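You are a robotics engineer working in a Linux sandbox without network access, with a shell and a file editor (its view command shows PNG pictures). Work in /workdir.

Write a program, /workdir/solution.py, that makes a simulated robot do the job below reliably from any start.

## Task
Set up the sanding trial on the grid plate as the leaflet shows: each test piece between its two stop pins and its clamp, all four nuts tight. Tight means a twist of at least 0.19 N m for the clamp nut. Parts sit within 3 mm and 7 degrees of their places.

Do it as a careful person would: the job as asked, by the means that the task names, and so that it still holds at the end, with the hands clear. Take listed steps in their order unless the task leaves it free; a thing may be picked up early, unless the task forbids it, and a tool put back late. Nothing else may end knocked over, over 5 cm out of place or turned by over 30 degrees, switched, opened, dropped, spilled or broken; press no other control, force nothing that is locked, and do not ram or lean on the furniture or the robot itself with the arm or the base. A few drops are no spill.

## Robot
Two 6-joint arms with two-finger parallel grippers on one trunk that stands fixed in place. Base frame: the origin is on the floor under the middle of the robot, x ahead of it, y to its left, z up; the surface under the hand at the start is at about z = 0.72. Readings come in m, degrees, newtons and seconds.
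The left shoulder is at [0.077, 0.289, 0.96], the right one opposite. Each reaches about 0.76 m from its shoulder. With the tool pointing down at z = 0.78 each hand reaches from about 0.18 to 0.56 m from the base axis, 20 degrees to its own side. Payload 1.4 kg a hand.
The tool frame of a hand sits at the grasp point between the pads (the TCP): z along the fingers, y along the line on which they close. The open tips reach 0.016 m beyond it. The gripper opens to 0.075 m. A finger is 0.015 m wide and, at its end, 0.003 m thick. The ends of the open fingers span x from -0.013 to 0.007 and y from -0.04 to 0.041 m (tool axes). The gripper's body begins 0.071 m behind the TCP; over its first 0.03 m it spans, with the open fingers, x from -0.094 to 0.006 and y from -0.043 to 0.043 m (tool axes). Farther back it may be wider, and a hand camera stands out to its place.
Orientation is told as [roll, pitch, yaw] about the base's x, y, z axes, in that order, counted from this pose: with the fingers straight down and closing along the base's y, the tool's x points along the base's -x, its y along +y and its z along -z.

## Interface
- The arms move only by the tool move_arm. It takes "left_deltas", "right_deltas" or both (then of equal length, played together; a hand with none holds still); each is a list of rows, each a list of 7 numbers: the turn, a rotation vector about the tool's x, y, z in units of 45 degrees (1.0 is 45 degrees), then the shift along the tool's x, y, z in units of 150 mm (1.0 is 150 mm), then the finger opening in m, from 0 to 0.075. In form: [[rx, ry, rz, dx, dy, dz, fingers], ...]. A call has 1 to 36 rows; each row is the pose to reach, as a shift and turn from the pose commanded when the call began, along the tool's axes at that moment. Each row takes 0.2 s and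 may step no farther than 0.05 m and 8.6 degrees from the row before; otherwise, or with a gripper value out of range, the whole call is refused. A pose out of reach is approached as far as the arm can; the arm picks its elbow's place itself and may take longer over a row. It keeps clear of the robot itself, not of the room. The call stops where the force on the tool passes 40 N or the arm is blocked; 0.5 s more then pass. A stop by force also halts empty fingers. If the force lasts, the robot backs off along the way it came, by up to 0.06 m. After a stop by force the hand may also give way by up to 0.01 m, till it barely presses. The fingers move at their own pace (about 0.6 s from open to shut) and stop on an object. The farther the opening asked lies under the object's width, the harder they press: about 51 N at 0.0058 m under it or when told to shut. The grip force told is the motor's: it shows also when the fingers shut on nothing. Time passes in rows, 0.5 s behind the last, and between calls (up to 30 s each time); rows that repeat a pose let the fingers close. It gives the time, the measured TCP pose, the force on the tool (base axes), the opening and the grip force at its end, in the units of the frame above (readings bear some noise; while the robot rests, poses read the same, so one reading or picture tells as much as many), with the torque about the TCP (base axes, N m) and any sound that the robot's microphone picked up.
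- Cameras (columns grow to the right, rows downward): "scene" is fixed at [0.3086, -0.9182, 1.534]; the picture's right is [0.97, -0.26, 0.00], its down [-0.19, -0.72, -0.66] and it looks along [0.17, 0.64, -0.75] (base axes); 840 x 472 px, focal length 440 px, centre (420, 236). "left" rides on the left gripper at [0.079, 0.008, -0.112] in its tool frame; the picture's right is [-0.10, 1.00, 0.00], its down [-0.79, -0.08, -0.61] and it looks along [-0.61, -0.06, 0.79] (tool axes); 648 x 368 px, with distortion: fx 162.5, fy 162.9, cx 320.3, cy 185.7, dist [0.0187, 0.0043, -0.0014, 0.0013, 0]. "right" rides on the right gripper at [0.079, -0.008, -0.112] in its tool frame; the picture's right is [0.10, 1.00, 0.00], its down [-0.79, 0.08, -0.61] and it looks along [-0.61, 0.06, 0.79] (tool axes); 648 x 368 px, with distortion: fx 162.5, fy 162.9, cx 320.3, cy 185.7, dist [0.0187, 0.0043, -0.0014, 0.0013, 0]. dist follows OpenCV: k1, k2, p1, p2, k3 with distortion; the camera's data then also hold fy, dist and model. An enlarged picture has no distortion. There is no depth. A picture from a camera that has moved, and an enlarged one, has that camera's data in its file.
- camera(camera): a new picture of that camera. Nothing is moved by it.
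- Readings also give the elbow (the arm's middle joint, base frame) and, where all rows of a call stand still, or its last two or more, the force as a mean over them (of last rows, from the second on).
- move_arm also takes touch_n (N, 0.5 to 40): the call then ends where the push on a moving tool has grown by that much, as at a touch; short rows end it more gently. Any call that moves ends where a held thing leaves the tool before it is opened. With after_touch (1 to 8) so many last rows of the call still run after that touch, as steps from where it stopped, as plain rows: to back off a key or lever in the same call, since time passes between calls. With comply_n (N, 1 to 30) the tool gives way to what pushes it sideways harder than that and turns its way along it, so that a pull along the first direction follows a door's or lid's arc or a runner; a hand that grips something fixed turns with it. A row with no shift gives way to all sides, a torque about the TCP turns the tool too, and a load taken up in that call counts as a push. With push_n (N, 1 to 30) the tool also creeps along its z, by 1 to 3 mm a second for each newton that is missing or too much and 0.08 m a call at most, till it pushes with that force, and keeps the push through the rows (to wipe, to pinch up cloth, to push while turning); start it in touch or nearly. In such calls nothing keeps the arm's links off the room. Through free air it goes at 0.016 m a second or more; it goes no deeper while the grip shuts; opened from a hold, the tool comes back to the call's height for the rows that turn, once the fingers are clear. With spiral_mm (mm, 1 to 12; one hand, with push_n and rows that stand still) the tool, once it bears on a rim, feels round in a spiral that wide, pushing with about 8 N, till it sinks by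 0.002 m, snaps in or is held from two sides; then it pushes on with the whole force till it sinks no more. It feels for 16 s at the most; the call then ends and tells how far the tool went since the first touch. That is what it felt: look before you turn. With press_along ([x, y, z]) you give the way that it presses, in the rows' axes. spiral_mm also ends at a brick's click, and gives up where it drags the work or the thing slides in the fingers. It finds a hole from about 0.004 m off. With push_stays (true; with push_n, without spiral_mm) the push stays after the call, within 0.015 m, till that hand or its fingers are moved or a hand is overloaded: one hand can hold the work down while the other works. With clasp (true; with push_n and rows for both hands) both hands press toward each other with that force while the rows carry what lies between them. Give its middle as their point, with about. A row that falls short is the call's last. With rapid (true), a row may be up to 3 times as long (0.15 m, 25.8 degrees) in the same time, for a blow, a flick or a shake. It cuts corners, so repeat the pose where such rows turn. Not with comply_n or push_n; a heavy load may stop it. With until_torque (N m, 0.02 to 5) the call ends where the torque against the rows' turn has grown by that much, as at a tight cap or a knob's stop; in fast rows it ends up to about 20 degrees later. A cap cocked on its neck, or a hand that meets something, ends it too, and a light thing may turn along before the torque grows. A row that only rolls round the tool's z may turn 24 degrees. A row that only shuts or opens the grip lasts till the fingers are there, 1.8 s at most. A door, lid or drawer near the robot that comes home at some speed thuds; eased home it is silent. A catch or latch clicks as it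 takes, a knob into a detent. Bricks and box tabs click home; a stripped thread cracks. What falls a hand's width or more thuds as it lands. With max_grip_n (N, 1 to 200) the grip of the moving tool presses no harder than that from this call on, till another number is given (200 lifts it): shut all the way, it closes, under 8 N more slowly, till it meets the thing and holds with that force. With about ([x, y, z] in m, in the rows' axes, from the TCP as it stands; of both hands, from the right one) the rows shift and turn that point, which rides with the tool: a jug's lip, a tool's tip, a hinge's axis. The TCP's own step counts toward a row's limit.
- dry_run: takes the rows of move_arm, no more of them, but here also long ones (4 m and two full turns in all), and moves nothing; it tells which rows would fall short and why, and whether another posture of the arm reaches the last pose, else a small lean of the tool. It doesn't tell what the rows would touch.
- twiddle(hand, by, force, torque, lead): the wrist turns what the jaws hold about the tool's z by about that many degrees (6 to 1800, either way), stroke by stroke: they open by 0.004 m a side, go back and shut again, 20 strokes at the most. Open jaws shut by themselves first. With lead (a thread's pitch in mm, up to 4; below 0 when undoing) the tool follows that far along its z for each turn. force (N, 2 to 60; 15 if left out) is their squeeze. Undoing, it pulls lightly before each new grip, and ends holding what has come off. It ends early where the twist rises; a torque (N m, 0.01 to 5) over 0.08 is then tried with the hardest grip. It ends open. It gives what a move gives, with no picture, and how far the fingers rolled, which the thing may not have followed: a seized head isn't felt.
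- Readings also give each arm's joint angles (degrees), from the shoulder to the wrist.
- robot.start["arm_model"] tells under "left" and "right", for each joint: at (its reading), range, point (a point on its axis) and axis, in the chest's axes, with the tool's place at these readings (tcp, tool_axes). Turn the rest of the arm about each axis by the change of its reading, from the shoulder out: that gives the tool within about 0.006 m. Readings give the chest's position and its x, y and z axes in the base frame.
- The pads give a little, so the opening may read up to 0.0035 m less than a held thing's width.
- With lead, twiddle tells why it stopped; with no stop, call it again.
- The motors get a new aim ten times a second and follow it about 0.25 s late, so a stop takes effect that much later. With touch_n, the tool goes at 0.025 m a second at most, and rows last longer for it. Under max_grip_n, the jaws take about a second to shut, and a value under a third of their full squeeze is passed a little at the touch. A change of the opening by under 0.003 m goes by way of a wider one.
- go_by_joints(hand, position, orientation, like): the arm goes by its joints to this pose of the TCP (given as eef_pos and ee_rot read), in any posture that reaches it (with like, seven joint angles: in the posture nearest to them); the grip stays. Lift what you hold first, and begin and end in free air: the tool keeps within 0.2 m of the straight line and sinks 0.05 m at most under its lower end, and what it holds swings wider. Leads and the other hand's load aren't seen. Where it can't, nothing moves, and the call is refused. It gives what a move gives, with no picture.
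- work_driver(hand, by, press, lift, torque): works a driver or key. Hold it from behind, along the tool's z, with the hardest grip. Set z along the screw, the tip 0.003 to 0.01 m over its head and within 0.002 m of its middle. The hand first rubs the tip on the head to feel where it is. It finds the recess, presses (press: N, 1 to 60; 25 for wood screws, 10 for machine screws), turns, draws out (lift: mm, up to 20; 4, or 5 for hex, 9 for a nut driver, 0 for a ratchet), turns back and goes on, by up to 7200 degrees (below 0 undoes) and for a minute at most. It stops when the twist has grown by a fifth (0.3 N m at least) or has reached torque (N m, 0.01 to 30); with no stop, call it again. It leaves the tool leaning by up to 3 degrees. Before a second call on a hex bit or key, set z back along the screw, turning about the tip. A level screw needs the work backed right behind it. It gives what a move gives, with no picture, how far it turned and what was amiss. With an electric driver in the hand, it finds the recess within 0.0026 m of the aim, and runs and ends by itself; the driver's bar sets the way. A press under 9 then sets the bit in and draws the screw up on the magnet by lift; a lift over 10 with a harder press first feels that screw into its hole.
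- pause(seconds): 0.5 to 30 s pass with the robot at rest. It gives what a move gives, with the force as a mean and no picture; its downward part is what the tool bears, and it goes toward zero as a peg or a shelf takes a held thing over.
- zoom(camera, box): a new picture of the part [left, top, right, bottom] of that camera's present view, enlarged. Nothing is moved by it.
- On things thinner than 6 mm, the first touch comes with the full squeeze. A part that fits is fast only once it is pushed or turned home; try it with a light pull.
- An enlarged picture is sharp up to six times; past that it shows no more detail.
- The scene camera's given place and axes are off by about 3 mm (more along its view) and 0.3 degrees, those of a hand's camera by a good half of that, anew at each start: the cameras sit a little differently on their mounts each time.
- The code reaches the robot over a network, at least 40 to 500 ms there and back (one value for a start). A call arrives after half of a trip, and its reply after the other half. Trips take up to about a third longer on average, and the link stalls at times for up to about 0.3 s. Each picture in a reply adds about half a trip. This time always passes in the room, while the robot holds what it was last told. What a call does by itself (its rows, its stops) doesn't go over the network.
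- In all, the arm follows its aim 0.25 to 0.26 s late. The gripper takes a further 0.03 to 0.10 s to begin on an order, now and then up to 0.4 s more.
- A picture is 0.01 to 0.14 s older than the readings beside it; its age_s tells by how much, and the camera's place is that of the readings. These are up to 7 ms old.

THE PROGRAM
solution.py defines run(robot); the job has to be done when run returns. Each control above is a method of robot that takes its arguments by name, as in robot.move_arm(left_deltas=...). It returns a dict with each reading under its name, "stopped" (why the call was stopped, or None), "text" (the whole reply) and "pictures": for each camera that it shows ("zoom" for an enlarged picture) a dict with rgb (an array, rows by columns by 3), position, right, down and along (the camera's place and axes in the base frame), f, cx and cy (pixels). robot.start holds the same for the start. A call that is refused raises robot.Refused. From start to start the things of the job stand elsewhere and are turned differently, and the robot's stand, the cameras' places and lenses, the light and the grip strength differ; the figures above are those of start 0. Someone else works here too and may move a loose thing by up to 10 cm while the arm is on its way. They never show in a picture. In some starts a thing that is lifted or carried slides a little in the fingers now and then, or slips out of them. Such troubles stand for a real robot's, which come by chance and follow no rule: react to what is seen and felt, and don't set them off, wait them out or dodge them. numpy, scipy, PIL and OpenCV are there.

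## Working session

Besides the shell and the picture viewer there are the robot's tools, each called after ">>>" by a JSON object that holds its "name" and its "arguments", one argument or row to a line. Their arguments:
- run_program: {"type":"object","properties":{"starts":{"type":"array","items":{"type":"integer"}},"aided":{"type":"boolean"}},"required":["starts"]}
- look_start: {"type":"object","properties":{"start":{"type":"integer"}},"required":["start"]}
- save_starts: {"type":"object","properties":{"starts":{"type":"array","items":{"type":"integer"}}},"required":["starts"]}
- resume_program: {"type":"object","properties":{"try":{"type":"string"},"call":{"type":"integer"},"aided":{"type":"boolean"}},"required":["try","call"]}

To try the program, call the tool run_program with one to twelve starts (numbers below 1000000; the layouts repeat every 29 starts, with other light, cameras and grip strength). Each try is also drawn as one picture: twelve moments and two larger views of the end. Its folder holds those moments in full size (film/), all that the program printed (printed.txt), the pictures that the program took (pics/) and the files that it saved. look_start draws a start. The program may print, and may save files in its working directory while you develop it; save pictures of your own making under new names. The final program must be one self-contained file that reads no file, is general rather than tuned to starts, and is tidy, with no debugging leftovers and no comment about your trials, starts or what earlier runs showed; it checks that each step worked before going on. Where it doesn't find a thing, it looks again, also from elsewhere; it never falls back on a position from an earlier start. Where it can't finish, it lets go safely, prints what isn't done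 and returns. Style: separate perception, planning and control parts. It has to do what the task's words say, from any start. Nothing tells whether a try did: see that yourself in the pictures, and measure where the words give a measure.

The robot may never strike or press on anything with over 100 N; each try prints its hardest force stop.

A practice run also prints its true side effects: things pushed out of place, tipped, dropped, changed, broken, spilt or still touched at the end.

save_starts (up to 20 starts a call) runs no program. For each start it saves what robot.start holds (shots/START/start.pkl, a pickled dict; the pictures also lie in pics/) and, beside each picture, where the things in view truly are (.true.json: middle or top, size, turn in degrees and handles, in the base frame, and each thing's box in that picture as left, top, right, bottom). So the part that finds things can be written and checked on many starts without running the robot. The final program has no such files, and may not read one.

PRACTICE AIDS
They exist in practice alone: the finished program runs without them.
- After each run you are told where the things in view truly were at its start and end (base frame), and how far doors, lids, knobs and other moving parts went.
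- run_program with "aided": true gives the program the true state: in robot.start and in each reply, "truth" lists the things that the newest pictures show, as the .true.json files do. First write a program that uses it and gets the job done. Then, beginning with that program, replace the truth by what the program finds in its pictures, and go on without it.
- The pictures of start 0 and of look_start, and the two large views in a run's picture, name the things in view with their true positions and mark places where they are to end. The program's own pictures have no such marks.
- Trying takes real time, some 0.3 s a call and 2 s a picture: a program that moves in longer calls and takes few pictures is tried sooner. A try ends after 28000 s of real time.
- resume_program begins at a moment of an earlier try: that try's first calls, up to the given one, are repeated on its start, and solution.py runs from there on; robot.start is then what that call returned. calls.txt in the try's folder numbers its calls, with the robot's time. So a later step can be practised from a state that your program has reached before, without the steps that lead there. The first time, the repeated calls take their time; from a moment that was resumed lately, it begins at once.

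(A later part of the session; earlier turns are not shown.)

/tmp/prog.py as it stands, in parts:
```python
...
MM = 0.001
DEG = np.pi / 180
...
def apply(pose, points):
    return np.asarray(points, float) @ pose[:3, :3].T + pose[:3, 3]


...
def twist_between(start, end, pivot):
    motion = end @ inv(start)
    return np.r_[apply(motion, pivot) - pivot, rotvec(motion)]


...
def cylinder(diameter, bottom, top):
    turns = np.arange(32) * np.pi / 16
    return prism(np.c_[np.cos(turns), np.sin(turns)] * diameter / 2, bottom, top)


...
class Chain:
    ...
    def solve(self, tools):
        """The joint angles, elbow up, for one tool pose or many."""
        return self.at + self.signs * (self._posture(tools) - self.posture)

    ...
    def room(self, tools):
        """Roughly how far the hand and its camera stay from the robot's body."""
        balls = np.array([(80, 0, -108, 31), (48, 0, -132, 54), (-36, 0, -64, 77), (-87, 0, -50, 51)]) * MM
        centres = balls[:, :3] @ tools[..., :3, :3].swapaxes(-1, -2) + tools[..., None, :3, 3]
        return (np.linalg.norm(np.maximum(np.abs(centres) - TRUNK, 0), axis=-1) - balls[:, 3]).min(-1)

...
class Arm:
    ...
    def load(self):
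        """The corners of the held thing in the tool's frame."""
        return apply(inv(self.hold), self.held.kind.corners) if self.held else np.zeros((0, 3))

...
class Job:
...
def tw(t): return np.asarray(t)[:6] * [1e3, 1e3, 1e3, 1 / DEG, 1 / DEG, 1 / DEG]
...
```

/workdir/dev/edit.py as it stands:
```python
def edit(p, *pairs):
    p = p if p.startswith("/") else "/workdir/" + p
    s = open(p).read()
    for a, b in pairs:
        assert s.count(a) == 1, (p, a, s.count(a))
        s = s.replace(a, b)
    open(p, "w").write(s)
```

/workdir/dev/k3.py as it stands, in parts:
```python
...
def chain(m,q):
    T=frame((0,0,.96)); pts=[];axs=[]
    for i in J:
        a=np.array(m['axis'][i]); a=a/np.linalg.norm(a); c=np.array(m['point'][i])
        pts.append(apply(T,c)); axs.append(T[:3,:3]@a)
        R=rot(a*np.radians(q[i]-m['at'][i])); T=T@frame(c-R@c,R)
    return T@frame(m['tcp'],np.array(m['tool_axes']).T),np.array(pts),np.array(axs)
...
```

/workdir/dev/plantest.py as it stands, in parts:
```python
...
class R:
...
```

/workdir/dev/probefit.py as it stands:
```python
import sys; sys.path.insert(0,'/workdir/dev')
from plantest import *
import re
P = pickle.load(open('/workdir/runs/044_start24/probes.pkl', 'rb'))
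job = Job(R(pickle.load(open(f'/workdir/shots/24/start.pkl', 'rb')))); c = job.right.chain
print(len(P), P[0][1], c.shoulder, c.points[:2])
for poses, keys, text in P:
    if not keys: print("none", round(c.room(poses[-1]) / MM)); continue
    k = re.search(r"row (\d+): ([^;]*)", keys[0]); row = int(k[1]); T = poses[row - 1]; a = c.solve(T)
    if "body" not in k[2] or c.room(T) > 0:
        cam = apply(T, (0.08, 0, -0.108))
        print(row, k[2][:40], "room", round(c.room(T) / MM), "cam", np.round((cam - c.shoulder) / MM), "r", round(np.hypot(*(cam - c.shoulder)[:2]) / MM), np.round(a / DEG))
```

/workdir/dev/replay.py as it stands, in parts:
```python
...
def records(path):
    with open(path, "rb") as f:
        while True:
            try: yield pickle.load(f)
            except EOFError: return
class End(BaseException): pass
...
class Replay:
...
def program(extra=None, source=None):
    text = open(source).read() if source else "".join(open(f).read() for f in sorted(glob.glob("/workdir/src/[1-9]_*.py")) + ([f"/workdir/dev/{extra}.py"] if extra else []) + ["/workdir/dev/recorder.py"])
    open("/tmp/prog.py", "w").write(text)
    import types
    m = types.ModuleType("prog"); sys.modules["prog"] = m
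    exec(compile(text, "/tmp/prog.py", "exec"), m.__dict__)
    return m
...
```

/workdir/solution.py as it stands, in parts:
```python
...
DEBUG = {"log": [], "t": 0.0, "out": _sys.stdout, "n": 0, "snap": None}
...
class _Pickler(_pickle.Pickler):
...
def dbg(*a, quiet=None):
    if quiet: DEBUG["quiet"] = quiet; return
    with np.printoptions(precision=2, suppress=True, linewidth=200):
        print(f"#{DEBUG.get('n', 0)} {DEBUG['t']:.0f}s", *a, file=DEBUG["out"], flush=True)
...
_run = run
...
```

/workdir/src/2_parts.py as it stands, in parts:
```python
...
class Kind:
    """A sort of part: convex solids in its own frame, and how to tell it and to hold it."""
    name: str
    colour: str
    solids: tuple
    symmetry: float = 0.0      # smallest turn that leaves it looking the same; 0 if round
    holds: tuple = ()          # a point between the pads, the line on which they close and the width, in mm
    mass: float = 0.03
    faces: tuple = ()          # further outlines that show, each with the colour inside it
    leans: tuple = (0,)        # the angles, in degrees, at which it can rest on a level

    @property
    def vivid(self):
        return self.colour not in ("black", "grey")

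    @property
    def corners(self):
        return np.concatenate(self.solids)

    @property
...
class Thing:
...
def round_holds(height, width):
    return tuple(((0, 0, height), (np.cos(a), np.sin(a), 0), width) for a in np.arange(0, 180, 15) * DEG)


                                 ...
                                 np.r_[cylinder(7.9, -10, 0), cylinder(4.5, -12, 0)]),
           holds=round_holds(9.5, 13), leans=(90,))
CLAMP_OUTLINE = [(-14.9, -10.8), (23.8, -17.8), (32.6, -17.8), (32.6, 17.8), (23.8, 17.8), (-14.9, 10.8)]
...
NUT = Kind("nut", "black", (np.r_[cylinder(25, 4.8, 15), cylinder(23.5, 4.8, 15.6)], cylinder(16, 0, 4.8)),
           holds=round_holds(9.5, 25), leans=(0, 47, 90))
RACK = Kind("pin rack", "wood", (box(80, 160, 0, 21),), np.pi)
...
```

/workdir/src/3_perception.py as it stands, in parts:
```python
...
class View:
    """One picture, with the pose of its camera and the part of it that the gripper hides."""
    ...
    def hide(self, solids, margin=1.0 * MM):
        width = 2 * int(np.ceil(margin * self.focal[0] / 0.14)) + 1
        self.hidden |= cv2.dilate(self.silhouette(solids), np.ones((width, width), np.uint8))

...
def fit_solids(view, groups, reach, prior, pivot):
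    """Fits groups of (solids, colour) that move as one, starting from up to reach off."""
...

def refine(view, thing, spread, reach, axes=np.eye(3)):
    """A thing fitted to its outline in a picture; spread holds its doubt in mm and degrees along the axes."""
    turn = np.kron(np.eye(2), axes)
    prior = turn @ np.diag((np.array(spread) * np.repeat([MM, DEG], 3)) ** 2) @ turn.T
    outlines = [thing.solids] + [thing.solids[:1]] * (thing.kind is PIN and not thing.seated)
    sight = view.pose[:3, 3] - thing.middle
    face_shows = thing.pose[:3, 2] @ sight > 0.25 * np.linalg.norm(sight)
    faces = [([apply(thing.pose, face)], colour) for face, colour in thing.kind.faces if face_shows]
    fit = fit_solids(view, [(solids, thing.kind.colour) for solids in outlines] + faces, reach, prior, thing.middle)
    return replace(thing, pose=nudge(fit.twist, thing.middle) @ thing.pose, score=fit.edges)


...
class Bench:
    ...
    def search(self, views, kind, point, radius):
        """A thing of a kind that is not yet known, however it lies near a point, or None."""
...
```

View /workdir/pics/show_a.png

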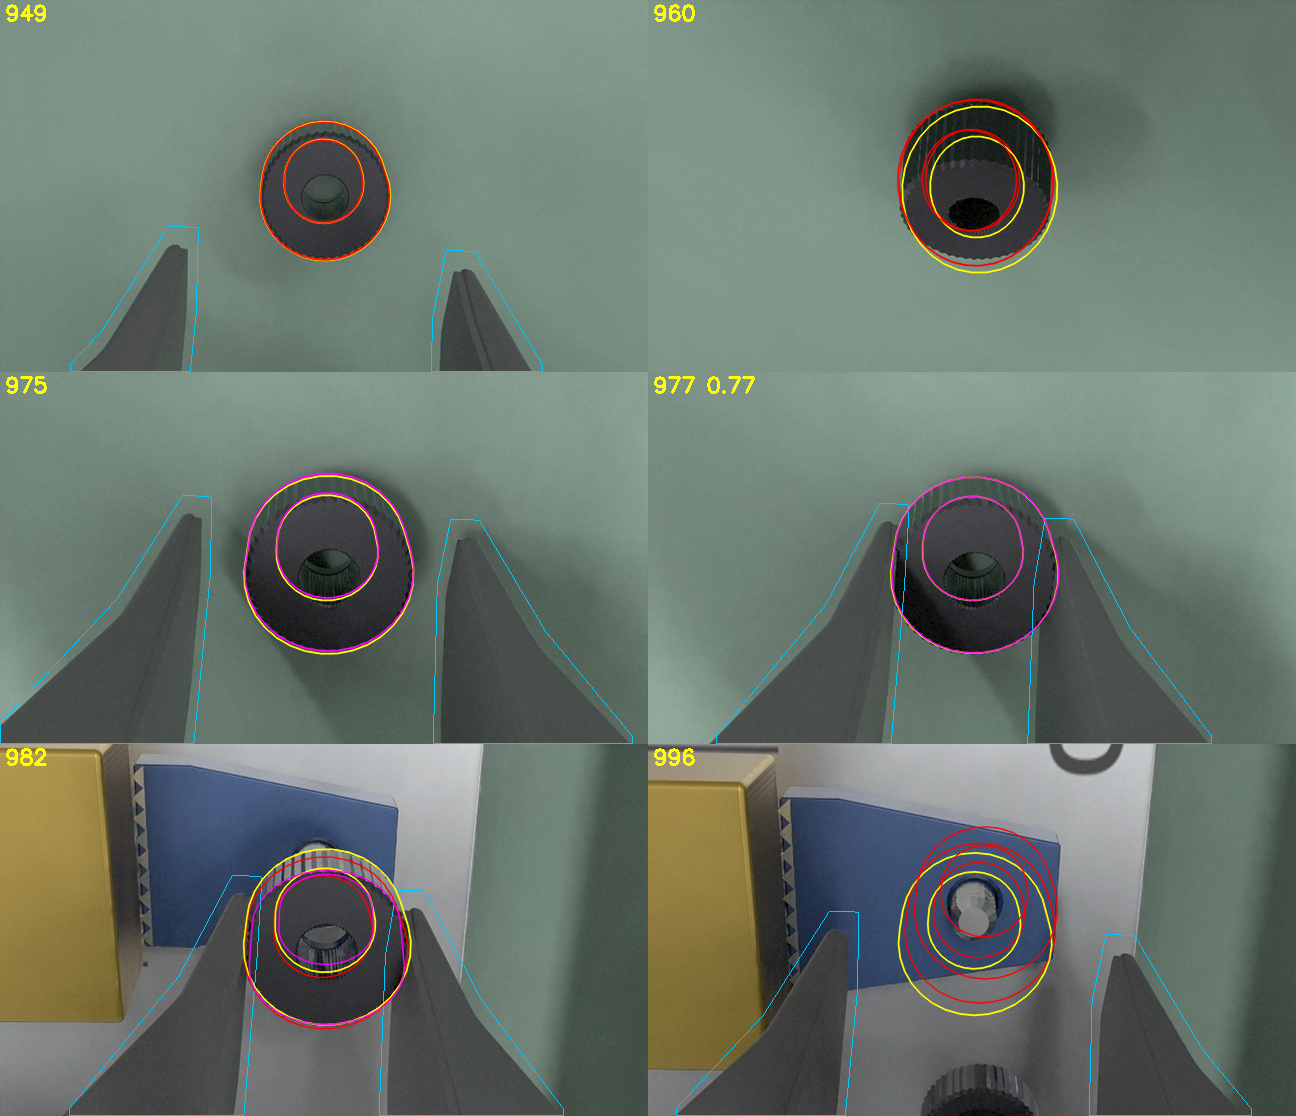

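```bash
cd /workdir && sed -i 's/keys\[0\]); row/text); row/' dev/probefit.py && python3 dev/probefit.py > /tmp/pf.txt; grep -c . /tmp/pf.txt; grep -v "^none" /tmp/pf.txt | tail -n +3 | sed 's/the arm would meet//; s/  */ /g' | cut -c1-120 | sort -t'r' -k7 | head -60
cat > dev/collect.py <<'E'
"""collect.py RUN: keeps the arguments of the close fits of black parts."""
import sys; sys.path.insert(0,'/workdir/dev')
from replay import *
import io, contextlib
folder = sorted(glob.glob("/workdir/runs/" + sys.argv[1] + "*"))[0]
m = program(source=folder + "/solution.py"); m.DEBUG["out"] = open("/dev/null", "w")
refine = m.refine; f = open(f"/tmp/fits_{sys.argv[1]}.pkl", "wb"); count = {}
def refine2(view, thing, spread, reach, axes=np.eye(3)):
    r = refine(view, thing, spread, reach, axes); who = sys._getframe(1).f_code.co_name
    if who == "refine_resting": who = sys._getframe(3).f_code.co_name
    if who == "<genexpr>": who = "measure"
    if thing.kind.colour == "black" and who in ("spot", "check_hold", "measure") and (who != "measure" or m.DEBUG["n"] % 4 == 0) and reach != 0.007:
        d = dict(view.__dict__); d["log"] = d["log"].astype(np.float16); d = {k: v for k, v in d.items() if not k.startswith("_col")}
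        pickle.dump((m.DEBUG["n"], who, d, thing.kind.name, thing.pose, thing.seated, spread, reach, axes, r.pose, r.score), f)
    return r
m.refine = refine2
with contextlib.redirect_stdout(io.StringIO()):
    try: m._run(Replay(folder, m.DEBUG))
    except End as e: pass
E
(python3 dev/collect.py 042_start22; python3 dev/collect.py 042_start24) > /tmp/c1.txt 2>&1 &
(python3 dev/collect.py 042_start23; python3 dev/collect.py 042_start25) > /tmp/c2.txt 2>&1 &
sed -n 1,110p src/3_perception.py | grep -n "class View" -A62 | cut -d- -f2-
```

```text
123
1 joint 4 at its end (1 is at the shoulder room 132 cam [158. 292. 145.] r 333 [60. 50. 42. 94. 89. 5.]
1 joint 4 at its end (1 is at the shoulder room 179 cam [234. 262. 137.] r 351 [ 47. 64. 22. 109. 89. 4.]
1 joint 4 at its end (1 is at the shoulder room 195 cam [169. 277. 184.] r 324 [53. 45. 38. 97. 90. 14.]
1 joint 4 at its end (1 is at the shoulder room 223 cam [229. 224. 170.] r 321 [44. 44. 44. 93. 90. 2.]
1 joint 4 at its end (1 is at the shoulder room 227 cam [229. 237. 165.] r 329 [41. 47. 41. 95. 89. 14.]
1 joint 4 at its end (1 is at the shoulder room 231 cam [ 198. -291. 106.] r 353 [-58. 64. 29. 102. 88. 7.]
1 joint 4 at its end (1 is at the shoulder room 234 cam [ 260. -236. 104.] r 351 [-38. 60. 37. 97. 93. -11.]
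1 joint 4 at its end (1 is at the shoulder room 235 cam [ 320. -207. 161.] r 381 [-50. 42. 55. 90. 80. 56.]
1 joint 4 at its end (1 is at the shoulder room 236 cam [ 180. -307. 117.] r 356 [-65. 66. 23. 106. 86. 14.]
1 joint 4 at its end (1 is at the shoulder room 242 cam [269. 240. 188.] r 361 [ 38. 61. 22. 116. 86. 10.]
1 joint 4 at its end (1 is at the shoulder room 244 cam [ 345. -106. 39.] r 361 [-18. 71. 33. 95. 89. 3.]
1 joint 4 at its end (1 is at the shoulder room 250 cam [ 277. -181. 132.] r 331 [-35. 48. 48. 89. 90. 4.]
1 joint 4 at its end (1 is at the shoulder room 257 cam [ 156. -328. 169.] r 363 [-59. 63. 22. 114. 95. -14.]
1 joint 4 at its end (1 is at the shoulder room 262 cam [ 126. -329. 186.] r 352 [-56. 45. 39. 99. 93. -39.]
1 joint 4 at its end (1 is at the shoulder room 262 cam [ 186. -262. 169.] r 322 [-60. 41. 47. 90. 90. 14.]
1 joint 4 at its end (1 is at the shoulder room 265 cam [ 270. -185. 156.] r 327 [-33. 47. 43. 94. 90. -5.]
1 joint 4 at its end (1 is at the shoulder room 266 cam [315. 138. 149.] r 344 [ 28. 62. 22. 108. 92. -10.]
1 joint 4 at its end (1 is at the shoulder room 268 cam [353. -69. 75.] r 360 [-13. 70. 26. 102. 88. 6.]
1 joint 4 at its end (1 is at the shoulder room 276 cam [ 318. -107. 135.] r 335 [-13. 48. 48. 90. 92. -16.]
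1 joint 4 at its end (1 is at the shoulder room 283 cam [340. 109. 158.] r 357 [ 23. 63. 22. 112. 94. -13.]
1 joint 4 at its end (1 is at the shoulder room 287 cam [ 305. -168. 200.] r 348 [-35. 57. 22. 113. 87. 16.]
1 joint 4 at its end (1 is at the shoulder room 288 cam [340. -81. 127.] r 350 [-10. 64. 24. 106. 92. -7.]
1 joint 4 at its end (1 is at the shoulder room 296 cam [300. -95. 177.] r 315 [-15. 39. 48. 89. 90. -7.]
1 joint 4 at its end (1 is at the shoulder room 296 cam [320. 70. 159.] r 328 [ 7. 45. 45. 92. 89. 14.]
1 joint 4 at its end (1 is at the shoulder room 301 cam [ 322. -161. 194.] r 360 [-21. 60. 22. 116. 95. -15.]
1 joint 4 at its end (1 is at the shoulder room 306 cam [346. 73. 154.] r 353 [ 9. 63. 22. 111. 88. 8.]
1 joint 4 at its end (1 is at the shoulder room 307 cam [ 318. -136. 188.] r 346 [-17. 58. 22. 111. 93. -16.]
1 joint 4 at its end (1 is at the shoulder room 310 cam [322. 20. 178.] r 323 [ 1. 46. 39. 96. 90. 7.]
1 joint 4 at its end (1 is at the shoulder room 316 cam [342. -54. 183.] r 346 [-13. 59. 22. 112. 88. 9.]
1 joint 4 at its end (1 is at the shoulder room 316 cam [363. -22. 182.] r 364 [-11. 61. 22. 115. 84. 18.]
1 joint 4 at its end (1 is at the shoulder room 319 cam [344. -89. 194.] r 355 [-13. 60. 22. 116. 91. -3.]
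1 joint 4 at its end (1 is at the shoulder room 322 cam [350. -56. 194.] r 354 [ 4. 53. 25. 108. 94. -36.]
19 the robot's body room 14 cam [57. 91. 28.] r 107 [ 55. -8. 140. 37. 90. 3.]
22 the robot's body room 14 cam [61. 45. -3.] r 76 [ 40. -19. 154. 27. 89. -2.]
22 the robot's body room 68 cam [ 76. -28. 55.] r 81 [-32. -24. 142. 44. 93. 9.]
23 the robot's body room 12 cam [32. 90. 27.] r 96 [ 49. -12. 145. 39. 93. 18.]
23 the robot's body room 16 cam [ 60. 32. -15.] r 68 [ 30. -20. 157. 24. 89. -2.]
23 the robot's body room 18 cam [33. 82. 19.] r 89 [ 46. -17. 148. 36. 94. 18.]
23 the robot's body room 4 cam [ 68. 105. 45.] r 125 [ 47. 10. 130. 51. 88. 10.]
23 the robot's body room 44 cam [74. -2. 9.] r 74 [ 18. -27. 154. 32. 84. -14.]
24 the robot's body room 3 cam [ 60. 24. -44.] r 64 [ 7. -17. 163. 13. 94. 9.]
24 the robot's body room 40 cam [80. 11. 2.] r 81 [ 2. -8. 149. 31. 91. 4.]
24 the robot's body room 50 cam [ 80. -22. 34.] r 83 [-18. -11. 143. 41. 90. 2.]
24 the robot's body room 53 cam [80. 30. 28.] r 86 [ 4. -12. 145. 39. 92. 12.]
24 the robot's body room 81 cam [62. 27. 75.] r 68 [ 31. -27. 140. 51. 88. -5.]
25 the robot's body room 18 cam [ 60. -16. -29.] r 62 [ 2. -19. 160. 20. 87. -10.]
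25 the robot's body room 26 cam [66. 14. 15.] r 68 [ 41. -33. 154. 37. 82. -19.]
25 the robot's body room 62 cam [53. 36. 62.] r 64 [ 57. -33. 144. 49. 85. -14.]
25 the robot's body room 63 cam [ 65. -37. 70.] r 75 [-57. -28. 141. 51. 95. 19.]
25 the robot's body room 73 cam [ 40. -52. 87.] r 66 [-52. -25. 137. 55. 90. -0.]
25 the robot's body room 88 cam [57. 17. 78.] r 59 [ 35. -35. 141. 53. 86. -11.]
25 the robot's body room 98 cam [29. 47. 96.] r 55 [ 66. -35. 137. 56. 88. -4.]
26 the robot's body room 2 cam [ 38. -80. 37.] r 89 [-48. -5. 142. 44. 90. -12.]
26 the robot's body room 39 cam [ 64. -42. 63.] r 77 [-57. -19. 141. 50. 92. 15.]
26 the robot's body room 44 cam [83. 18. 33.] r 85 [ -6. -8. 143. 43. 90. 13.]
26 the robot's body room 68 cam [ 75. -20. 69.] r 78 [-10. -13. 138. 53. 90. -3.]
27 the robot's body room 27 cam [ 17. -76. 62.] r 78 [-65. -11. 139. 52. 90. -8.]
27 the robot's body room 28 cam [ 31. -65. 60.] r 72 [-49. -15. 141. 50. 89. -9.]
27 the robot's body room 3 cam [ 60. -26. -38.] r 65 [-18. -0. 156. 19. 90. -3.]
27 the robot's body room 56 cam [ 67. -33. 62.] r 74 [-14. -13. 140. 51. 90. -7.]
35:class View:
    """One picture, with the pose of its camera and the part of it that the gripper hides."""

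    def __init__(self, picture, gains):
        self.log = np.log(picture["rgb"].astype(np.float32) * gains + 6)
        self.focal = np.array([picture["f"], picture.get("fy", picture["f"])])
        self.centre = np.array([picture["cx"], picture["cy"]])
        self.lens = picture.get("dist")
        left, _, right = np.linalg.svd(np.stack([picture[k] for k in ("right", "down", "along")], 1))
        self.pose = frame(picture["position"], left @ right)
        self.hidden = np.zeros(self.log.shape[:2], np.uint8)
        self._colours = None

    def pixels(self, points):
        seen = apply(inv(self.pose), points)
        depth = np.maximum(seen[..., 2], 1e-3)
        x, y = seen[..., 0] / depth, seen[..., 1] / depth
        if self.lens is not None:
            k1, k2, p1, p2, k3 = self.lens
            r2 = np.minimum(x * x + y * y, 12)
            gain = 1 + r2 * (k1 + r2 * (k2 + r2 * k3))
            x, y = (x * gain + 2 * p1 * x * y + p2 * (r2 + 2 * x * x),
                    y * gain + 2 * p2 * x * y + p1 * (r2 + 2 * y * y))
        return np.stack([x, y], -1) * self.focal + self.centre - 0.5

    def on_level(self, pixel, height):
        """Where the ray through a pixel meets a level, or None."""
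        flat = (np.asarray(pixel, float) + 0.5 - self.centre) / self.focal
        if self.lens is not None:
            flat = cv2.undistortPoints(flat.reshape(1, 1, 2), np.eye(3), np.asarray(self.lens, float)).ravel()
        ray = self.pose[:3, :3] @ np.r_[flat, 1]
        if ray[2] > -0.15 * np.linalg.norm(ray):
            return None
        return self.pose[:3, 3] + ray * (height - self.pose[2, 3]) / ray[2]

    def scale(self, point):
        """Pixels to a metre at a point."""
        return self.focal[0] / max(apply(inv(self.pose), point)[2], 0.02)

    def covers(self, pixels):
        return ((pixels >= 0) & (pixels <= np.array(self.hidden.shape[::-1]) - 1)).all(-1)

    def sample(self, pixels, colour):
        """A colour's contrasts at a grid of pixels; NaN where the picture shows nothing."""
        grid = np.clip(pixels, -1e4, 1e4).astype(np.float32)
        values = cv2.remap(self.log, grid, None, cv2.INTER_LINEAR) @ np.array(CONTRAST[colour], np.float32).T
        hidden = cv2.remap(self.hidden, grid, None, cv2.INTER_NEAREST)
        return np.where((self.covers(pixels) & (hidden == 0))[..., None], values, np.nan)

    def at(self, points, image):
        """An image's values where a grid of points shows in this picture, and zero where it does not."""
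        pixels = np.clip(self.pixels(points), -1e4, 1e4).astype(np.float32)
        return cv2.remap(np.float32(image * (self.hidden == 0)), pixels, None, cv2.INTER_LINEAR)

    def silhouette(self, solids, origin=(0, 0), shape=None):
        mask = np.zeros(self.hidden.shape if shape is None else shape, np.uint8)
        for solid in solids:
            corners = np.clip(self.pixels(solid) - origin, -5000, 5000)
            cv2.fillConvexPoly(mask, cv2.convexHull(np.round(corners * 16).astype(np.int32)), 1, shift=4)
        return mask

    def hide(self, solids, margin=1.0 * MM):
        width = 2 * int(np.ceil(margin * self.focal[0] / 0.14)) + 1
```

```bash
cd /workdir && cat > dev/probefit.py <<'E'
import sys; sys.path.insert(0,'/workdir/dev')
from plantest import *
import re
P = pickle.load(open('/workdir/runs/044_start24/probes.pkl', 'rb'))
job = Job(R(pickle.load(open(f'/workdir/shots/24/start.pkl', 'rb')))); c = job.right.chain
rows = []
for poses, keys, text in P:
    k = re.search(r"row (\d+): the arm would meet the robot's body", text)
    if not k: continue
    T = poses[int(k[1]) - 1]
    if int(k[1]) < 3: continue
    cam = apply(T, (0.08, 0, -0.108)); a = c.solve(T) / DEG
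    rows.append((round(c.room(T) / MM), round(np.hypot(*(cam - c.shoulder)[:2]) / MM), round(cam[2] / MM), *np.round(a[[1, 2, 3, 5]])))
rows = np.array(rows, int); print(len(rows))
print("trunk-limited", np.sort(rows[rows[:, 1] > 100][:, 0]))
print(rows[(rows[:, 1] > 88) & (rows[:, 0] > 0)])
print("radii", np.sort(rows[rows[:, 0] > 5][:, 1]))
E
python3 dev/probefit.py; sed -n 96,112p src/3_perception.py; grep -n "def outline_marks" -A28 src/3_perception.py | cut -d- -f2-
```

```text
108
trunk-limited [-30 -25 -24 -23 -20 -20 -20 -20 -19 -19 -18 -18 -17 -16 -11 -11 -10 -10 -10  -9  -4   0   0   1   4   5  10  13  14  15  22  31  50  57]
[[  18   89  938  -17  148   36   18]
 [  50  119 1010  -37  147   69   60]
 [  57  105 1015  -35  145   70  -52]
 [  14  107  948   -8  140   37    3]
 [   1  131  967  -15  147   49   49]
 [  22  120  996  -19  148   59   48]
 [  15  154  955  -35  154   60  -87]
 [   2   89  956   -5  142   44  -12]
 [  13  163  936  -31  154   59  -96]
 [  38   92  990  -36  149   63   46]
 [  31  104  950  -42  154   58   60]
 [   5  130  925  -31  158   48   69]
 [  10  225  938    5  129   38   53]
 [   4  125  964   10  130   51   10]
 [  12   96  946  -12  145   39   18]]
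radii [ 18  19  21  33  35  40  54  55  55  56  56  59  62  62  63  64  64  66  68  68  68  71  72  74  74  75  76  76  76  77  78  78  78  79  80  81  81  83  83  85  86  88  89  92  96 104 105 107 119
 120 154 163 225]
    def hide(self, solids, margin=1.0 * MM):
        width = 2 * int(np.ceil(margin * self.focal[0] / 0.14)) + 1
        self.hidden |= cv2.dilate(self.silhouette(solids), np.ones((width, width), np.uint8))

    def without(self, things):
        """The same picture with these things hidden too."""
        self.colours()
        view = copy.copy(self)
        view.hidden = self.hidden.copy()
        view.hide([solid for thing in things for solid in thing.solids
                   if apply(inv(self.pose), solid)[:, 2].min() > 0.01])
        return view

    def colours(self):
        """A mask of each colour that the job's things have, and of the table's green."""
        if self._colours is None:
            log = cv2.GaussianBlur(self.log, (0, 0), 0.7)
170:def outline_marks(view, solids, colour, reach):
    """Edge marks along the joint silhouette of convex solids."""
    hulls = []
    for solid in solids:
        pixels = view.pixels(solid)
        hulls.append(cv2.convexHull(pixels.astype(np.float32), returnPoints=False).ravel())
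    points, normals = [np.zeros((0, 3))], [np.zeros((0, 2))]
    for solid, hull in zip(solids, hulls):
        corners = np.r_[solid[hull], solid[hull[:1]]]
        lengths = np.linalg.norm(np.diff(view.pixels(corners), axis=0), axis=1) + 1e-9
        ends = np.cumsum(lengths)
        places = np.linspace(0, ends[-1], int(np.clip(ends[-1] / 3, 16, 160)), endpoint=False)
        side = np.searchsorted(ends, places, side="right")
        run = corners[side + 1] - corners[side]
        found = corners[side + 1] - run * ((ends[side] - places) / lengths[side])[:, None]
        pixels = view.pixels(found)
        tangent = view.pixels(found + 0.01 * run) - pixels
        outward = tangent[:, ::-1] * (1, -1) / (np.linalg.norm(tangent, axis=1)[:, None] + 1e-12)
        free = np.ones(len(found), bool)
        for other, other_hull in zip(solids, hulls):
            if other is not solid:
                contour = view.pixels(other[other_hull]).astype(np.float32)
                free &= [cv2.pointPolygonTest(contour, tuple(p), False) < 0 for p in pixels + 2 * outward]
        points.append(found[free])
        normals.append(outward[free])
    return edge_marks(view, np.concatenate(points), np.concatenate(normals), colour, reach)


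def spot_marks(view, points, seen, blur):
```

```bash
cd /workdir && grep -E "knows" runs/042_start27/dbg.txt | sed 's/  */ /g' | awk '{print $1}' | uniq -c | head; grep -E "knows.*(rack|pin)" runs/042_start27/dbg.txt | sed 's/  */ /g' | head -12; grep -n " camera\|camera(" runs/042_start27/calls.txt | sed -n 10,26p | cut -c1-60 | tr '\n' ';'
```

```text
      4 #12
     13 #38
     13 #50
     13 #69
     13 #88
     13 #107
     13 #126
     21 #134
     40 #163
     38 #192
#38 72s knows pin rack [ 672.82 -567.95 717.01 -0. 1.1 -3.7 ] 0.92
#50 93s knows pin rack [ 673.64 -568.05 717.13 -0. 1.1 -3.8 ] 0.84
#69 149s knows pin rack [ 673.34 -568.63 717.27 0. 1.1 -4.3 ] 0.92
#88 204s knows pin rack [ 673.21 -570.08 717.21 0. 1.1 -3.7 ] 0.88
#107 258s knows pin rack [ 672.69 -570.33 717.26 0. 1.1 -3.7 ] 0.82
#126 312s knows pin rack [ 672.46 -570.21 717.3 0. 1.1 -4.4 ] 0.9
#134 350s knows pin rack [ 720. -560.04 722.23 -0.1 0.9 -2.7 ] 0.78
#134 350s knows stop pin [ 702.73 -499.86 734.86 -0.1 0.9 -2.7 ] 0.95
#134 350s knows stop pin [ 700.84 -539.23 734.96 -0.1 0.9 -2.7 ] 0.94
#134 350s knows stop pin [ 698.82 -578.61 735.06 -0.1 0.9 -2.7 ] 0.88
#134 350s knows stop pin [ 696.74 -617.97 735.15 -0.1 0.9 -2.7 ] 1.0
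#134 350s knows stop pin [ 741.78 -501.76 734.27 -0.1 0.9 -2.7 ] 1.0
24:24 46.7 s camera;26:26 50.6 s camera;28:28 53.8 s camera;30:30 57.6 s camera;32:32 60.5 s camera;34:34 63.8 s camera;36:36 68.5 s camera;38:38 72.0 s camera;40:40 74.9 s camera;42:42 78.7 s camera;44:44 81.7 s camera;46:46 84.9 s camera;48:48 89.8 s camera;50:50 93.2 s camera;52:52 101.0 s camera;54:54 104.7 s camera;56:56 110.3 s camera;
```

```bash
cd /workdir && cat > dev/shoulders.py <<'E'
import sys; sys.path.insert(0,'/workdir/dev')
from plantest import *
for s in (15, 16, 17, 18, 22, 23, 24, 25, 27):
    job = Job(R(pickle.load(open(f'/workdir/shots/{s}/start.pkl', 'rb'))))
    print(s, *[np.round(a.chain.points[:2].ravel() / MM) for a in (job.right, job.left)], job.right.chain.lengths / MM, np.round(job.right.chain.wrist[:3] / MM))
E
python3 dev/shoulders.py; cat /tmp/c1.txt /tmp/c2.txt; ls -la /tmp/fits_*
```

```text
15 [  60. -300.  919.   72. -316.  960.] [ 60. 300. 919.  74. 285. 960.] [263.95 252.29  74.03] [ -44.   -0. -166.]
16 [  60. -300.  919.   72. -316.  960.] [ 60. 300. 919.  74. 285. 960.] [263.98 252.21  73.95] [ -44.   -0. -166.]
17 [  60. -300.  919.   76. -312.  960.] [ 60. 300. 919.  77. 289. 960.] [263.96 252.25  73.99] [ -44.    0. -166.]
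18 [  60. -300.  919.   74. -314.  960.] [ 60. 300. 919.  75. 287. 960.] [264.02 252.27  73.96] [ -44.    0. -166.]
22 [  60. -300.  919.   72. -316.  960.] [ 60. 300. 919.  73. 285. 960.] [263.99 252.25  74.02] [ -44.   -0. -166.]
23 [  60. -300.  919.   71. -317.  960.] [ 60. 300. 919.  72. 284. 960.] [264.   252.2   74.08] [ -44.   -0. -166.]
24 [  60. -300.  919.   75. -313.  960.] [ 60. 300. 919.  75. 286. 960.] [264.03 252.25  73.94] [ -44.    0. -166.]
25 [  60. -300.  919.   80. -297.  960.] [ 60. 300. 919.  73. 285. 960.] [264.   252.26  74.  ] [ -44.   -0. -166.]
27 [  60. -300.  919.   73. -315.  960.] [ 60. 300. 919.  74. 285. 960.] [264.02 252.28  73.93] [ -44.   -0. -166.]
-rw-r--r-- 1 agent agent 118196455 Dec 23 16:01 /tmp/fits_042_start22.pkl
-rw-r--r-- 1 agent agent  92868837 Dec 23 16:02 /tmp/fits_042_start23.pkl
-rw-r--r-- 1 agent agent 101310868 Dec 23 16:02 /tmp/fits_042_start24.pkl
-rw-r--r-- 1 agent agent  18573212 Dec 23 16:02 /tmp/fits_042_start25.pkl
```

```bash
cd /workdir; ls -la /tmp/fits_*; cat /tmp/c1.txt /tmp/c2.txt; diff -rq src src_bak_041; head -c 300 solution.py | head -3; grep -n "^RESUME" solution.py
```

```text
-rw-r--r-- 1 agent agent 118196455 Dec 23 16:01 /tmp/fits_042_start22.pkl
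-rw-r--r-- 1 agent agent  92868837 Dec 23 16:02 /tmp/fits_042_start23.pkl
-rw-r--r-- 1 agent agent 101311417 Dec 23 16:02 /tmp/fits_042_start24.pkl
-rw-r--r-- 1 agent agent 167163556 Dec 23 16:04 /tmp/fits_042_start25.pkl
"""Sets up the sanding trial on the grid plate.

All places are kept in the plate's frame: the origin is the middle hole of row 1, x runs
2160:RESUME = ('/workdir/runs/042_start24', 264)
```

```bash
cd /workdir && python3 - <<'E'
import glob, re, numpy as np
rows = []
for f in sorted(glob.glob('runs/039_*/dbg.txt') + glob.glob('runs/042_*/dbg.txt') + glob.glob('runs/038_*/dbg.txt')):
    last = None
    for l in open(f):
        if 'move miss' in l: last = l
        if 'line up' in l and last:
            v = np.array(re.findall(r'\[([^\]]*)\]', last)[0].split(), float); F = np.array(re.findall(r'\[([^\]]*)\]', last)[1].split(), float)
            rows.append((np.linalg.norm(v[:3]), v[2], F[2], f[5:16], l.split()[0], l.split()[4]))
a = np.array([r[:3] for r in rows]); print(len(a), np.percentile(a, [50, 90, 99, 99.7], axis=0).round(1))
for r in sorted(rows, reverse=True)[:14]: print(r)
print(); 
for r in sorted(rows, key=lambda r: -r[2])[:10]: print(r)
E
cat > dev/nohand.py <<'E'
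import sys; sys.path.insert(0,'/workdir/dev')
from replay import *
import io, contextlib
folder = sorted(glob.glob("/workdir/runs/" + sys.argv[1] + "*"))[0]
m = program(source=folder + "/solution.py"); m.DEBUG["out"] = open("/dev/null", "w")
choose = m.Job.choose_leg
def choose2(self, things, goal):
    if m.DEBUG["n"] >= int(sys.argv[2]):
        for arm in self.arms: arm.wide.log = arm.wide.log[:1, :1]
        with open(f"/tmp/state_{sys.argv[1]}.pkl", "wb") as f: m._Pickler(f).dump((self.__dict__, things, goal))
        raise End("saved")
    return choose(self, things, goal)
m.Job.choose_leg = choose2
try: m._run(Replay(folder, m.DEBUG))
except End as e: print(e)
E
python3 dev/nohand.py 042_start23 407 & python3 dev/nohand.py 042_start24 478; wait
```

```text
973 [[ 1.4 -0.   0.4]
 [ 2.7  1.2  1.6]
 [ 5.   3.4  8.8]
 [ 6.9  4.4 14.8]]
(np.float64(13.515098963751615), np.float64(4.37), np.float64(30.5), '042_start25', '#472', '-0.7')
(np.float64(13.1772758945087), np.float64(3.89), np.float64(24.8), '042_start25', '#470', '0')
(np.float64(9.885575349973314), np.float64(4.49), np.float64(11.3), '042_start25', '#468', '3')
(np.float64(6.596506651251099), np.float64(5.89), np.float64(-0.2), '039_start18', '#61', '3')
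(np.float64(5.711304579515962), np.float64(5.53), np.float64(-1.2), '039_start17', '#361', '7')
(np.float64(5.7102977155311265), np.float64(-5.69), np.float64(0.2), '039_start31', '#59', '7')
(np.float64(5.567818244159915), np.float64(-3.79), np.float64(-0.6), '039_start17', '#363', '3')
(np.float64(5.481113025654553), np.float64(-5.2), np.float64(1.0), '042_start23', '#55', '7')
(np.float64(5.279337079596263), np.float64(-2.01), np.float64(1.0), '042_start25', '#181', '7')
(np.float64(5.174611096497977), np.float64(-4.46), np.float64(2.0), '042_start24', '#57', '7')
(np.float64(4.933335585585072), np.float64(4.04), np.float64(-1.3), '039_start17', '#373', '7')
(np.float64(4.887903436034718), np.float64(1.24), np.float64(31.9), '042_start25', '#474', '7')
(np.float64(4.809001975462268), np.float64(4.02), np.float64(7.7), '042_start25', '#466', '7')
(np.float64(4.660407707486546), np.float64(-4.13), np.float64(-0.5), '039_start17', '#119', '7')

(np.float64(4.887903436034718), np.float64(1.24), np.float64(31.9), '042_start25', '#474', '7')
(np.float64(13.515098963751615), np.float64(4.37), np.float64(30.5), '042_start25', '#472', '-0.7')
(np.float64(13.1772758945087), np.float64(3.89), np.float64(24.8), '042_start25', '#470', '0')
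(np.float64(3.317257903751229), np.float64(2.88), np.float64(13.9), '042_start25', '#1017', '0')
(np.float64(4.104643711700201), np.float64(3.93), np.float64(13.3), '042_start25', '#1011', '-0.7')
(np.float64(9.885575349973314), np.float64(4.49), np.float64(11.3), '042_start25', '#468', '3')
(np.float64(1.7924564150907547), np.float64(-0.18), np.float64(10.7), '042_start25', '#1015', '3')
(np.float64(4.318356168729022), np.float64(3.97), np.float64(10.5), '042_start25', '#1003', '-0.7')
(np.float64(3.519588044075613), np.float64(3.25), np.float64(10.1), '042_start25', '#981', '-0.7')
(np.float64(3.5025847598594955), np.float64(3.26), np.float64(10.1), '042_start25', '#1009', '0')
saved
saved
```

```bash
cd /workdir && sed -n '/def _model/,/def true_pose/p' src/4_planning.py && cat > /tmp/e1.py <<'E'
import sys; sys.path.insert(0, '/workdir/dev')
from edit import edit
edit('/workdir/src/2_parts.py',
 ('''    leans: tuple = (0,)        # the angles, in degrees, at which it can rest on a level
''', '''    leans: tuple = (0,)        # the angles, in degrees, at which it can rest on a level
    top: np.ndarray = None     # the top of a glossy part, which may look unlike its sides
'''),
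 ("holds=round_holds(9.5, 13), leans=(90,))", "holds=round_holds(9.5, 13), leans=(90, 0), top=cylinder(12.9, 15.2, 16))"),
 ("holds=round_holds(9.5, 25), leans=(0, 47, 90))", "holds=round_holds(9.5, 25), leans=(0, 47, 90), top=cylinder(24.6, 14.8, 15.4))"))
edit('/workdir/src/3_perception.py',
 ('''def refine(view, thing, spread, reach, axes=np.eye(3)):
    """A thing fitted to its outline in a picture; spread holds its doubt in mm and degrees along the axes."""
''', '''def steepness(view, thing):
    """The sine of the angle at which a picture looks down on a thing's top."""
    sight = view.pose[:3, 3] - thing.middle
    return thing.pose[:3, 2] @ sight / np.linalg.norm(sight)


def refine(view, thing, spread, reach, axes=np.eye(3)):
    """A thing fitted to its outline in a picture; spread holds its doubt in mm and degrees along the axes.

    Seen steeply, a nut's sides may mirror what lies around, so its top alone is tried too.
    """
'''),
 ('''    sight = view.pose[:3, 3] - thing.middle
    face_shows = thing.pose[:3, 2] @ sight > 0.25 * np.linalg.norm(sight)
    faces = [([apply(thing.pose, face)], colour) for face, colour in thing.kind.faces if face_shows]
    fit = fit_solids(view, [(solids, thing.kind.colour) for solids in outlines] + faces, reach, prior, thing.middle)
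''', '''    faces = [([apply(thing.pose, face)], colour) for face, colour in thing.kind.faces if steepness(view, thing) > 0.25]
    fit = fit_solids(view, [(solids, thing.kind.colour) for solids in outlines] + faces, reach, prior, thing.middle)
    if thing.kind is NUT and steepness(view, thing) > 0.7 and fit.edges < 0.7:
        top = fit_solids(view, [([apply(thing.pose, NUT.top)], NUT.colour)], reach, prior, thing.middle)
        fit = top if top.edges > fit.edges + 0.15 else fit
'''))
E
python3 /tmp/e1.py && cat > dev/refit.py <<'E'
import sys; sys.path.insert(0,'/workdir/dev')
from replay import *
m = program(); np.set_printoptions(precision=1, suppress=True, linewidth=200)
for f in sys.argv[1:]:
    n_all = 0
    for n, who, d, name, pose, seated, spread, reach, axes, old, score in records(f"/tmp/fits_{f}.pkl"):
        kind = m.NUT if name == "nut" else m.PIN
        v = m.View.__new__(m.View); v.__dict__.update(d); v.log = v.log.astype(np.float32); v._colours = None
        t = m.Thing(kind, pose, seated=seated)
        if kind is m.PIN:
            if who != "check_hold" or m.steepness(v, t) > 0.45: continue
            v.hide([m.apply(pose, kind.top)])
        r = m.refine(v, t, spread, reach, axes); n_all += 1
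        if abs(r.score - score) > 0.1 or np.linalg.norm((r.pose - old)[:3, 3]) > 0.0007:
            print(f, n, who, name, "steep", round(m.steepness(v, t), 2), "old", round(score, 2), m.tw(m.twist_between(pose, old, t.middle)), "new", round(r.score, 2), m.tw(m.twist_between(pose, r.pose, t.middle)))
    print(f, n_all)
E
python3 dev/refit.py 042_start22 042_start23 > /tmp/o1.txt & python3 dev/refit.py 042_start24 042_start25 > /tmp/o2.txt; wait; cat /tmp/o1.txt /tmp/o2.txt | sed 's/042_start//; s/  */ /g' | cut -c1-170 | head -70
```

```text
    def _model(self, angles):
        """The motion from the read pose to the true one, and its slopes at the tool."""
        pose, points, axes = self.chain.forward(angles)
        torques = self.chain.torques(angles, self.load)
        sides = self._sides_at(angles)
        sides[1:5] = np.tanh(torques[1:5] / 0.15)
        kept = np.ones(6) if angles is self.angles else self._kept_at(angles)
        gains = np.c_[np.eye(6), np.diag(torques), np.diag(sides), np.diag(kept)]
        motion = base = inv(self.plate)
        for j, error in enumerate(gains @ self.state[self.ZERO[0]:]):
            points[j], axis = apply(motion, points[j]), motion[:3, :3] @ axes[j]
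            motion, axes[j] = nudge(np.r_[0, 0, 0, axis * error], points[j]) @ motion, axis
        tool = motion @ pose @ nudge(self.state[self.TOOL], np.zeros(3))
        tip = tool[:3, 3]
        by_base = twist_map(base @ frame(self.chain.shoulder), tip)
        slopes = np.c_[-by_base[:, :3], -twist_map(np.eye(4), tip)[:, 5], by_base[:, 3:5], twist_map(tool, tip),
                       np.c_[np.cross(axes, tip - points), axes].T @ gains]
        return tool @ inv(pose), slopes

    def follow(self, angles):
        """Takes note that the joints have moved."""
        keep = np.r_[np.ones(self.REST[0]), self._kept_at(angles)]
        self.sides, self.angles = self._sides_at(angles), angles
        self.state *= keep
        self.spread = self.spread * np.outer(keep, keep)
        self.spread[self.REST, self.REST] += self.REST_SPREAD ** 2 * (1 - keep[self.REST] ** 2)

    def true_pose(self, read):
22 620 check_hold nut steep 0.86 old 0.78 [ -0.7 10.1 -11.8 -17.8 -2. 0. ] new 0.76 [ -0.7 10.5 -12.4 -17.2 -2.1 0.5]
22 636 measure nut steep 0.94 old 0.51 [-0. 0.7 -1.2 0. -0. 0. ] new 0.72 [-0. 0. -0.1 -0. 0. -0. ]
22 664 measure nut steep 0.94 old 0.54 [-0.1 0.1 0.5 -0. 0. 0. ] new 0.74 [-0.1 0.1 0.6 -0.1 0. 0. ]
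22 720 measure nut steep 0.94 old 0.49 [-0.2 0.4 -0.8 -0. 0. -0. ] new 0.78 [-0.1 -0.1 0.3 -0.1 0. 0. ]
22 740 measure nut steep 0.94 old 0.56 [-0.1 -0.1 -0.1 -0. 0. -0. ] new 0.79 [-0.1 0.1 -0.1 -0. 0. 0. ]
22 785 check_hold nut steep 0.86 old 0.68 [-0.1 -0.1 0.1 0. -0.3 0.1] new 0.84 [-0.1 0.1 -0.1 -0.6 0.2 -0.1]
22 848 measure nut steep 0.94 old 0.56 [ 0. 0.3 0.3 -0. 0. 0. ] new 0.81 [ 0.1 0.4 0.4 -0.1 0. 0. ]
22 896 measure nut steep 0.94 old 0.54 [ 0.2 -0. 0.8 -0. 0. -0. ] new 0.82 [ 0.2 0.3 0.7 -0.1 0. 0. ]
22 949 spot nut steep 0.97 old 0.5 [ 0.1 0.1 -1.1 0. -0. -0. ] new 0.91 [-0.3 -0.2 0.1 -0. 0. 0. ]
22 960 spot nut steep 1.0 old 0.36 [-0.4 0.7 -1.1 0. -0. -1.4] new 0.34 [-1. -0.1 -1.8 -0. 0. -4.2]
22 982 check_hold nut steep 0.93 old 0.26 [ 0.1 1.9 -2.5 0.5 -1. -0.1] new 0.87 [ 0.2 -0.1 0.2 -0.7 0.4 0.1]
22 27
23 250 check_hold stop pin steep 0.43 old 0.81 [-1.6 1.2 -1.7 -2.2 0.4 0.2] new 0.88 [-0.8 0.6 -2.5 -2.9 0.7 0.2]
23 296 check_hold stop pin steep 0.28 old 0.16 [ 0.8 -0.7 0.3 -0. 0. 0.2] new 0.84 [ 0.9 -0.7 0.5 -0.1 0.1 0.2]
23 296 check_hold stop pin steep 0.28 old 0.8 [ 4.5 -2.5 -1.7 4.9 9.2 -0.2] new 1.0 [ 3.2 -1.8 -0.3 0.2 0.7 0. ]
23 300 check_hold stop pin steep 0.1 old 0.68 [ 0.9 0.1 0.1 -0.6 1.3 0.2] new 0.79 [ 2.5 0.2 0.4 -0.2 -4.6 -0. ]
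23 311 check_hold stop pin steep 0.08 old 0.72 [ 4.6 0.2 -0.1 0.2 -0.8 0.3] new 0.77 [ 2.9 0.1 0.3 0.5 -4.4 -0.1]
23 318 check_hold stop pin steep 0.09 old 0.75 [ 2.4 0.1 -0.1 0.1 -1.9 0.4] new 0.72 [ 0.9 0.1 0.1 -0.1 -2.6 0.5]
23 325 check_hold stop pin steep 0.12 old 0.81 [ 0.7 0. -0.1 0.4 -0.3 0.3] new 0.75 [-0.3 -0. 0.1 0.3 -1.3 0.1]
23 336 check_hold stop pin steep 0.13 old 0.79 [ 0.3 0. -0. 0. 0.1 0.2] new 0.73 [-0.7 -0. 0.2 -0. -0.8 0.1]
23 343 check_hold stop pin steep 0.13 old 0.77 [-0.1 -0. 0.1 -0. 0.8 -0.1] new 0.81 [-0.8 0. 0.2 -0.2 -0.8 0.1]
23 375 check_hold stop pin steep 0.12 old 0.77 [ 0. 0. -0. 0. -0. 0.1] new 0.76 [-0.7 -0. 0.1 0. -1.2 0.1]
23 390 check_hold stop pin steep 0.12 old 0.73 [ 0.3 0. -0. -0. -0.4 0.2] new 0.73 [-0.4 -0. 0.1 -0.1 -1.4 0.1]
23 395 check_hold stop pin steep 0.13 old 0.7 [ 0.1 0.1 0. -0.2 0.3 0.2] new 0.73 [-0.6 0.5 0.2 -1.1 -0.4 0.4]
23 15
24 55 check_hold stop pin steep 0.43 old 0.81 [-1. -0.6 0.5 -0.1 0.4 0.1] new 0.77 [ 0. 0. -0.2 -0.3 0.8 0.1]
24 174 check_hold stop pin steep 0.35 old 0.79 [-1.8 -0.1 -3.1 0.8 -1. 0.1] new 0.77 [-1.2 0.1 -3.5 1.7 -1.2 0. ]
24 207 check_hold stop pin steep 0.35 old 0.86 [-0.4 -0.1 -0.9 -1. -0.6 -0.1] new 0.74 [-0.4 -0.1 -0.9 -1.4 -0.4 -0. ]
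24 211 check_hold stop pin steep 0.37 old 0.72 [-4.7 -1.5 2.7 1.6 -2.5 -0.7] new 0.85 [ 0.1 0.1 -0. 0.6 0.9 -0. ]
24 218 check_hold stop pin steep 0.41 old 0.57 [ 2.7 0.9 -1.9 -0.8 2.5 0.2] new 0.28 [-0.1 -0. -0.3 -0.4 0.6 -0.1]
24 218 check_hold stop pin steep 0.41 old 0.6 [ 22.1 7.4 -11.6 -5. 14.5 0.1] new 0.6 [ 5.9 1.9 -3.3 -1.4 4.2 -0.2]
24 249 check_hold stop pin steep 0.37 old 0.85 [ 1.2 -0.6 1.2 -0.2 -0. 0. ] new 0.97 [ 1.4 -0.5 1.1 0.4 -0.4 0.2]
24 253 check_hold stop pin steep 0.36 old 0.9 [-0.6 0. 0.1 0.3 0.1 0.2] new 0.84 [ 0.2 0.1 -0.2 0.3 0.5 -0.1]
24 275 check_hold stop pin steep 0.29 old 0.14 [ 0.2 -0.5 -0.5 -0.5 0. 0.1] new 0.83 [ 0.6 -0.5 -0.2 -1.2 0.3 0. ]
24 275 check_hold stop pin steep 0.29 old 0.77 [ 7.7 -3.2 -3.4 2.4 8.3 -0.3] new 0.94 [ 3.5 -1.6 -1.2 -1. 1.2 -0.5]
24 279 check_hold stop pin steep 0.15 old 0.77 [ 3.8 0.3 -0.3 -0.8 0.3 -0.1] new 0.7 [ 0.6 0.1 0.5 -0.6 -2.2 0.1]
24 286 check_hold stop pin steep 0.14 old 0.74 [ 1.2 0.1 -0.1 0.4 0.6 -0. ] new 0.83 [-0.6 -0. 0.2 0.4 -1.2 -0. ]
24 293 check_hold stop pin steep 0.13 old 0.69 [ 0.5 0. -0.1 0.2 -0.2 -0.2] new 0.75 [-0.5 0. 0.1 0.1 -1.2 0.1]
24 311 check_hold stop pin steep 0.13 old 0.71 [ 0.1 0.1 -0. 0. -0.2 -0.1] new 0.74 [-0.6 -0. 0.1 0.2 -0.9 0.1]
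24 320 check_hold stop pin steep 0.13 old 0.78 [ 0.1 0. -0. 0.2 -0.2 -0.1] new 0.78 [-0.9 -0. 0.2 0.1 -0.7 0.1]
24 342 check_hold stop pin steep 0.16 old 0.75 [-0.1 0. 0.1 -0.1 0.9 -0.1] new 0.72 [-0.8 -0.1 0.4 0.3 -0.6 0.1]
24 362 check_hold stop pin steep 0.14 old 0.76 [-0.1 -0. 0. -0.1 0.1 -0.1] new 0.76 [-0.9 -0.1 0.2 0.1 -0.7 0.1]
24 23
25 751 check_hold nut steep 0.85 old 0.58 [ 0.2 0.2 -0.4 0. -0.1 0.1] new 0.9 [ 0.2 0.3 -0.5 -0.3 0.5 0.2]
25 751 check_hold nut steep 0.85 old 0.17 [ -2.5 -0.7 8.1 26.6 -24.3 0. ] new 0.8 [ 0.4 0.4 -0.9 -0.7 0.3 0.7]
25 784 measure nut steep 0.86 old 0.46 [-0.5 -1.2 0.8 0. 0. 0. ] new 0.73 [ 0.4 0.1 -0.7 -0.1 0.1 -0. ]
25 824 measure nut steep 0.86 old 0.53 [-0.1 -0.8 0.2 0. -0. -0. ] new 0.71 [ 0.5 0.1 -0.8 -0.1 0.1 0. ]
25 973 check_hold nut steep 0.86 old 0.61 [-0.1 0.1 -0.1 0. 0.1 1. ] new 0.74 [-0.3 0.2 -0.4 -0.5 -0.1 -0. ]
25 1161 check_hold nut steep 0.86 old 0.62 [-0.1 -0. -0. -0. 0. 0.6] new 0.85 [-0.1 0.2 -0.3 -0.5 -0. -0. ]
25 1287 check_hold nut steep 0.86 old 0.65 [-0. -0.3 0.5 -0.1 0. -0.1] new 0.85 [-0.1 0. -0. -0.7 -0.3 0.3]
25 53
```

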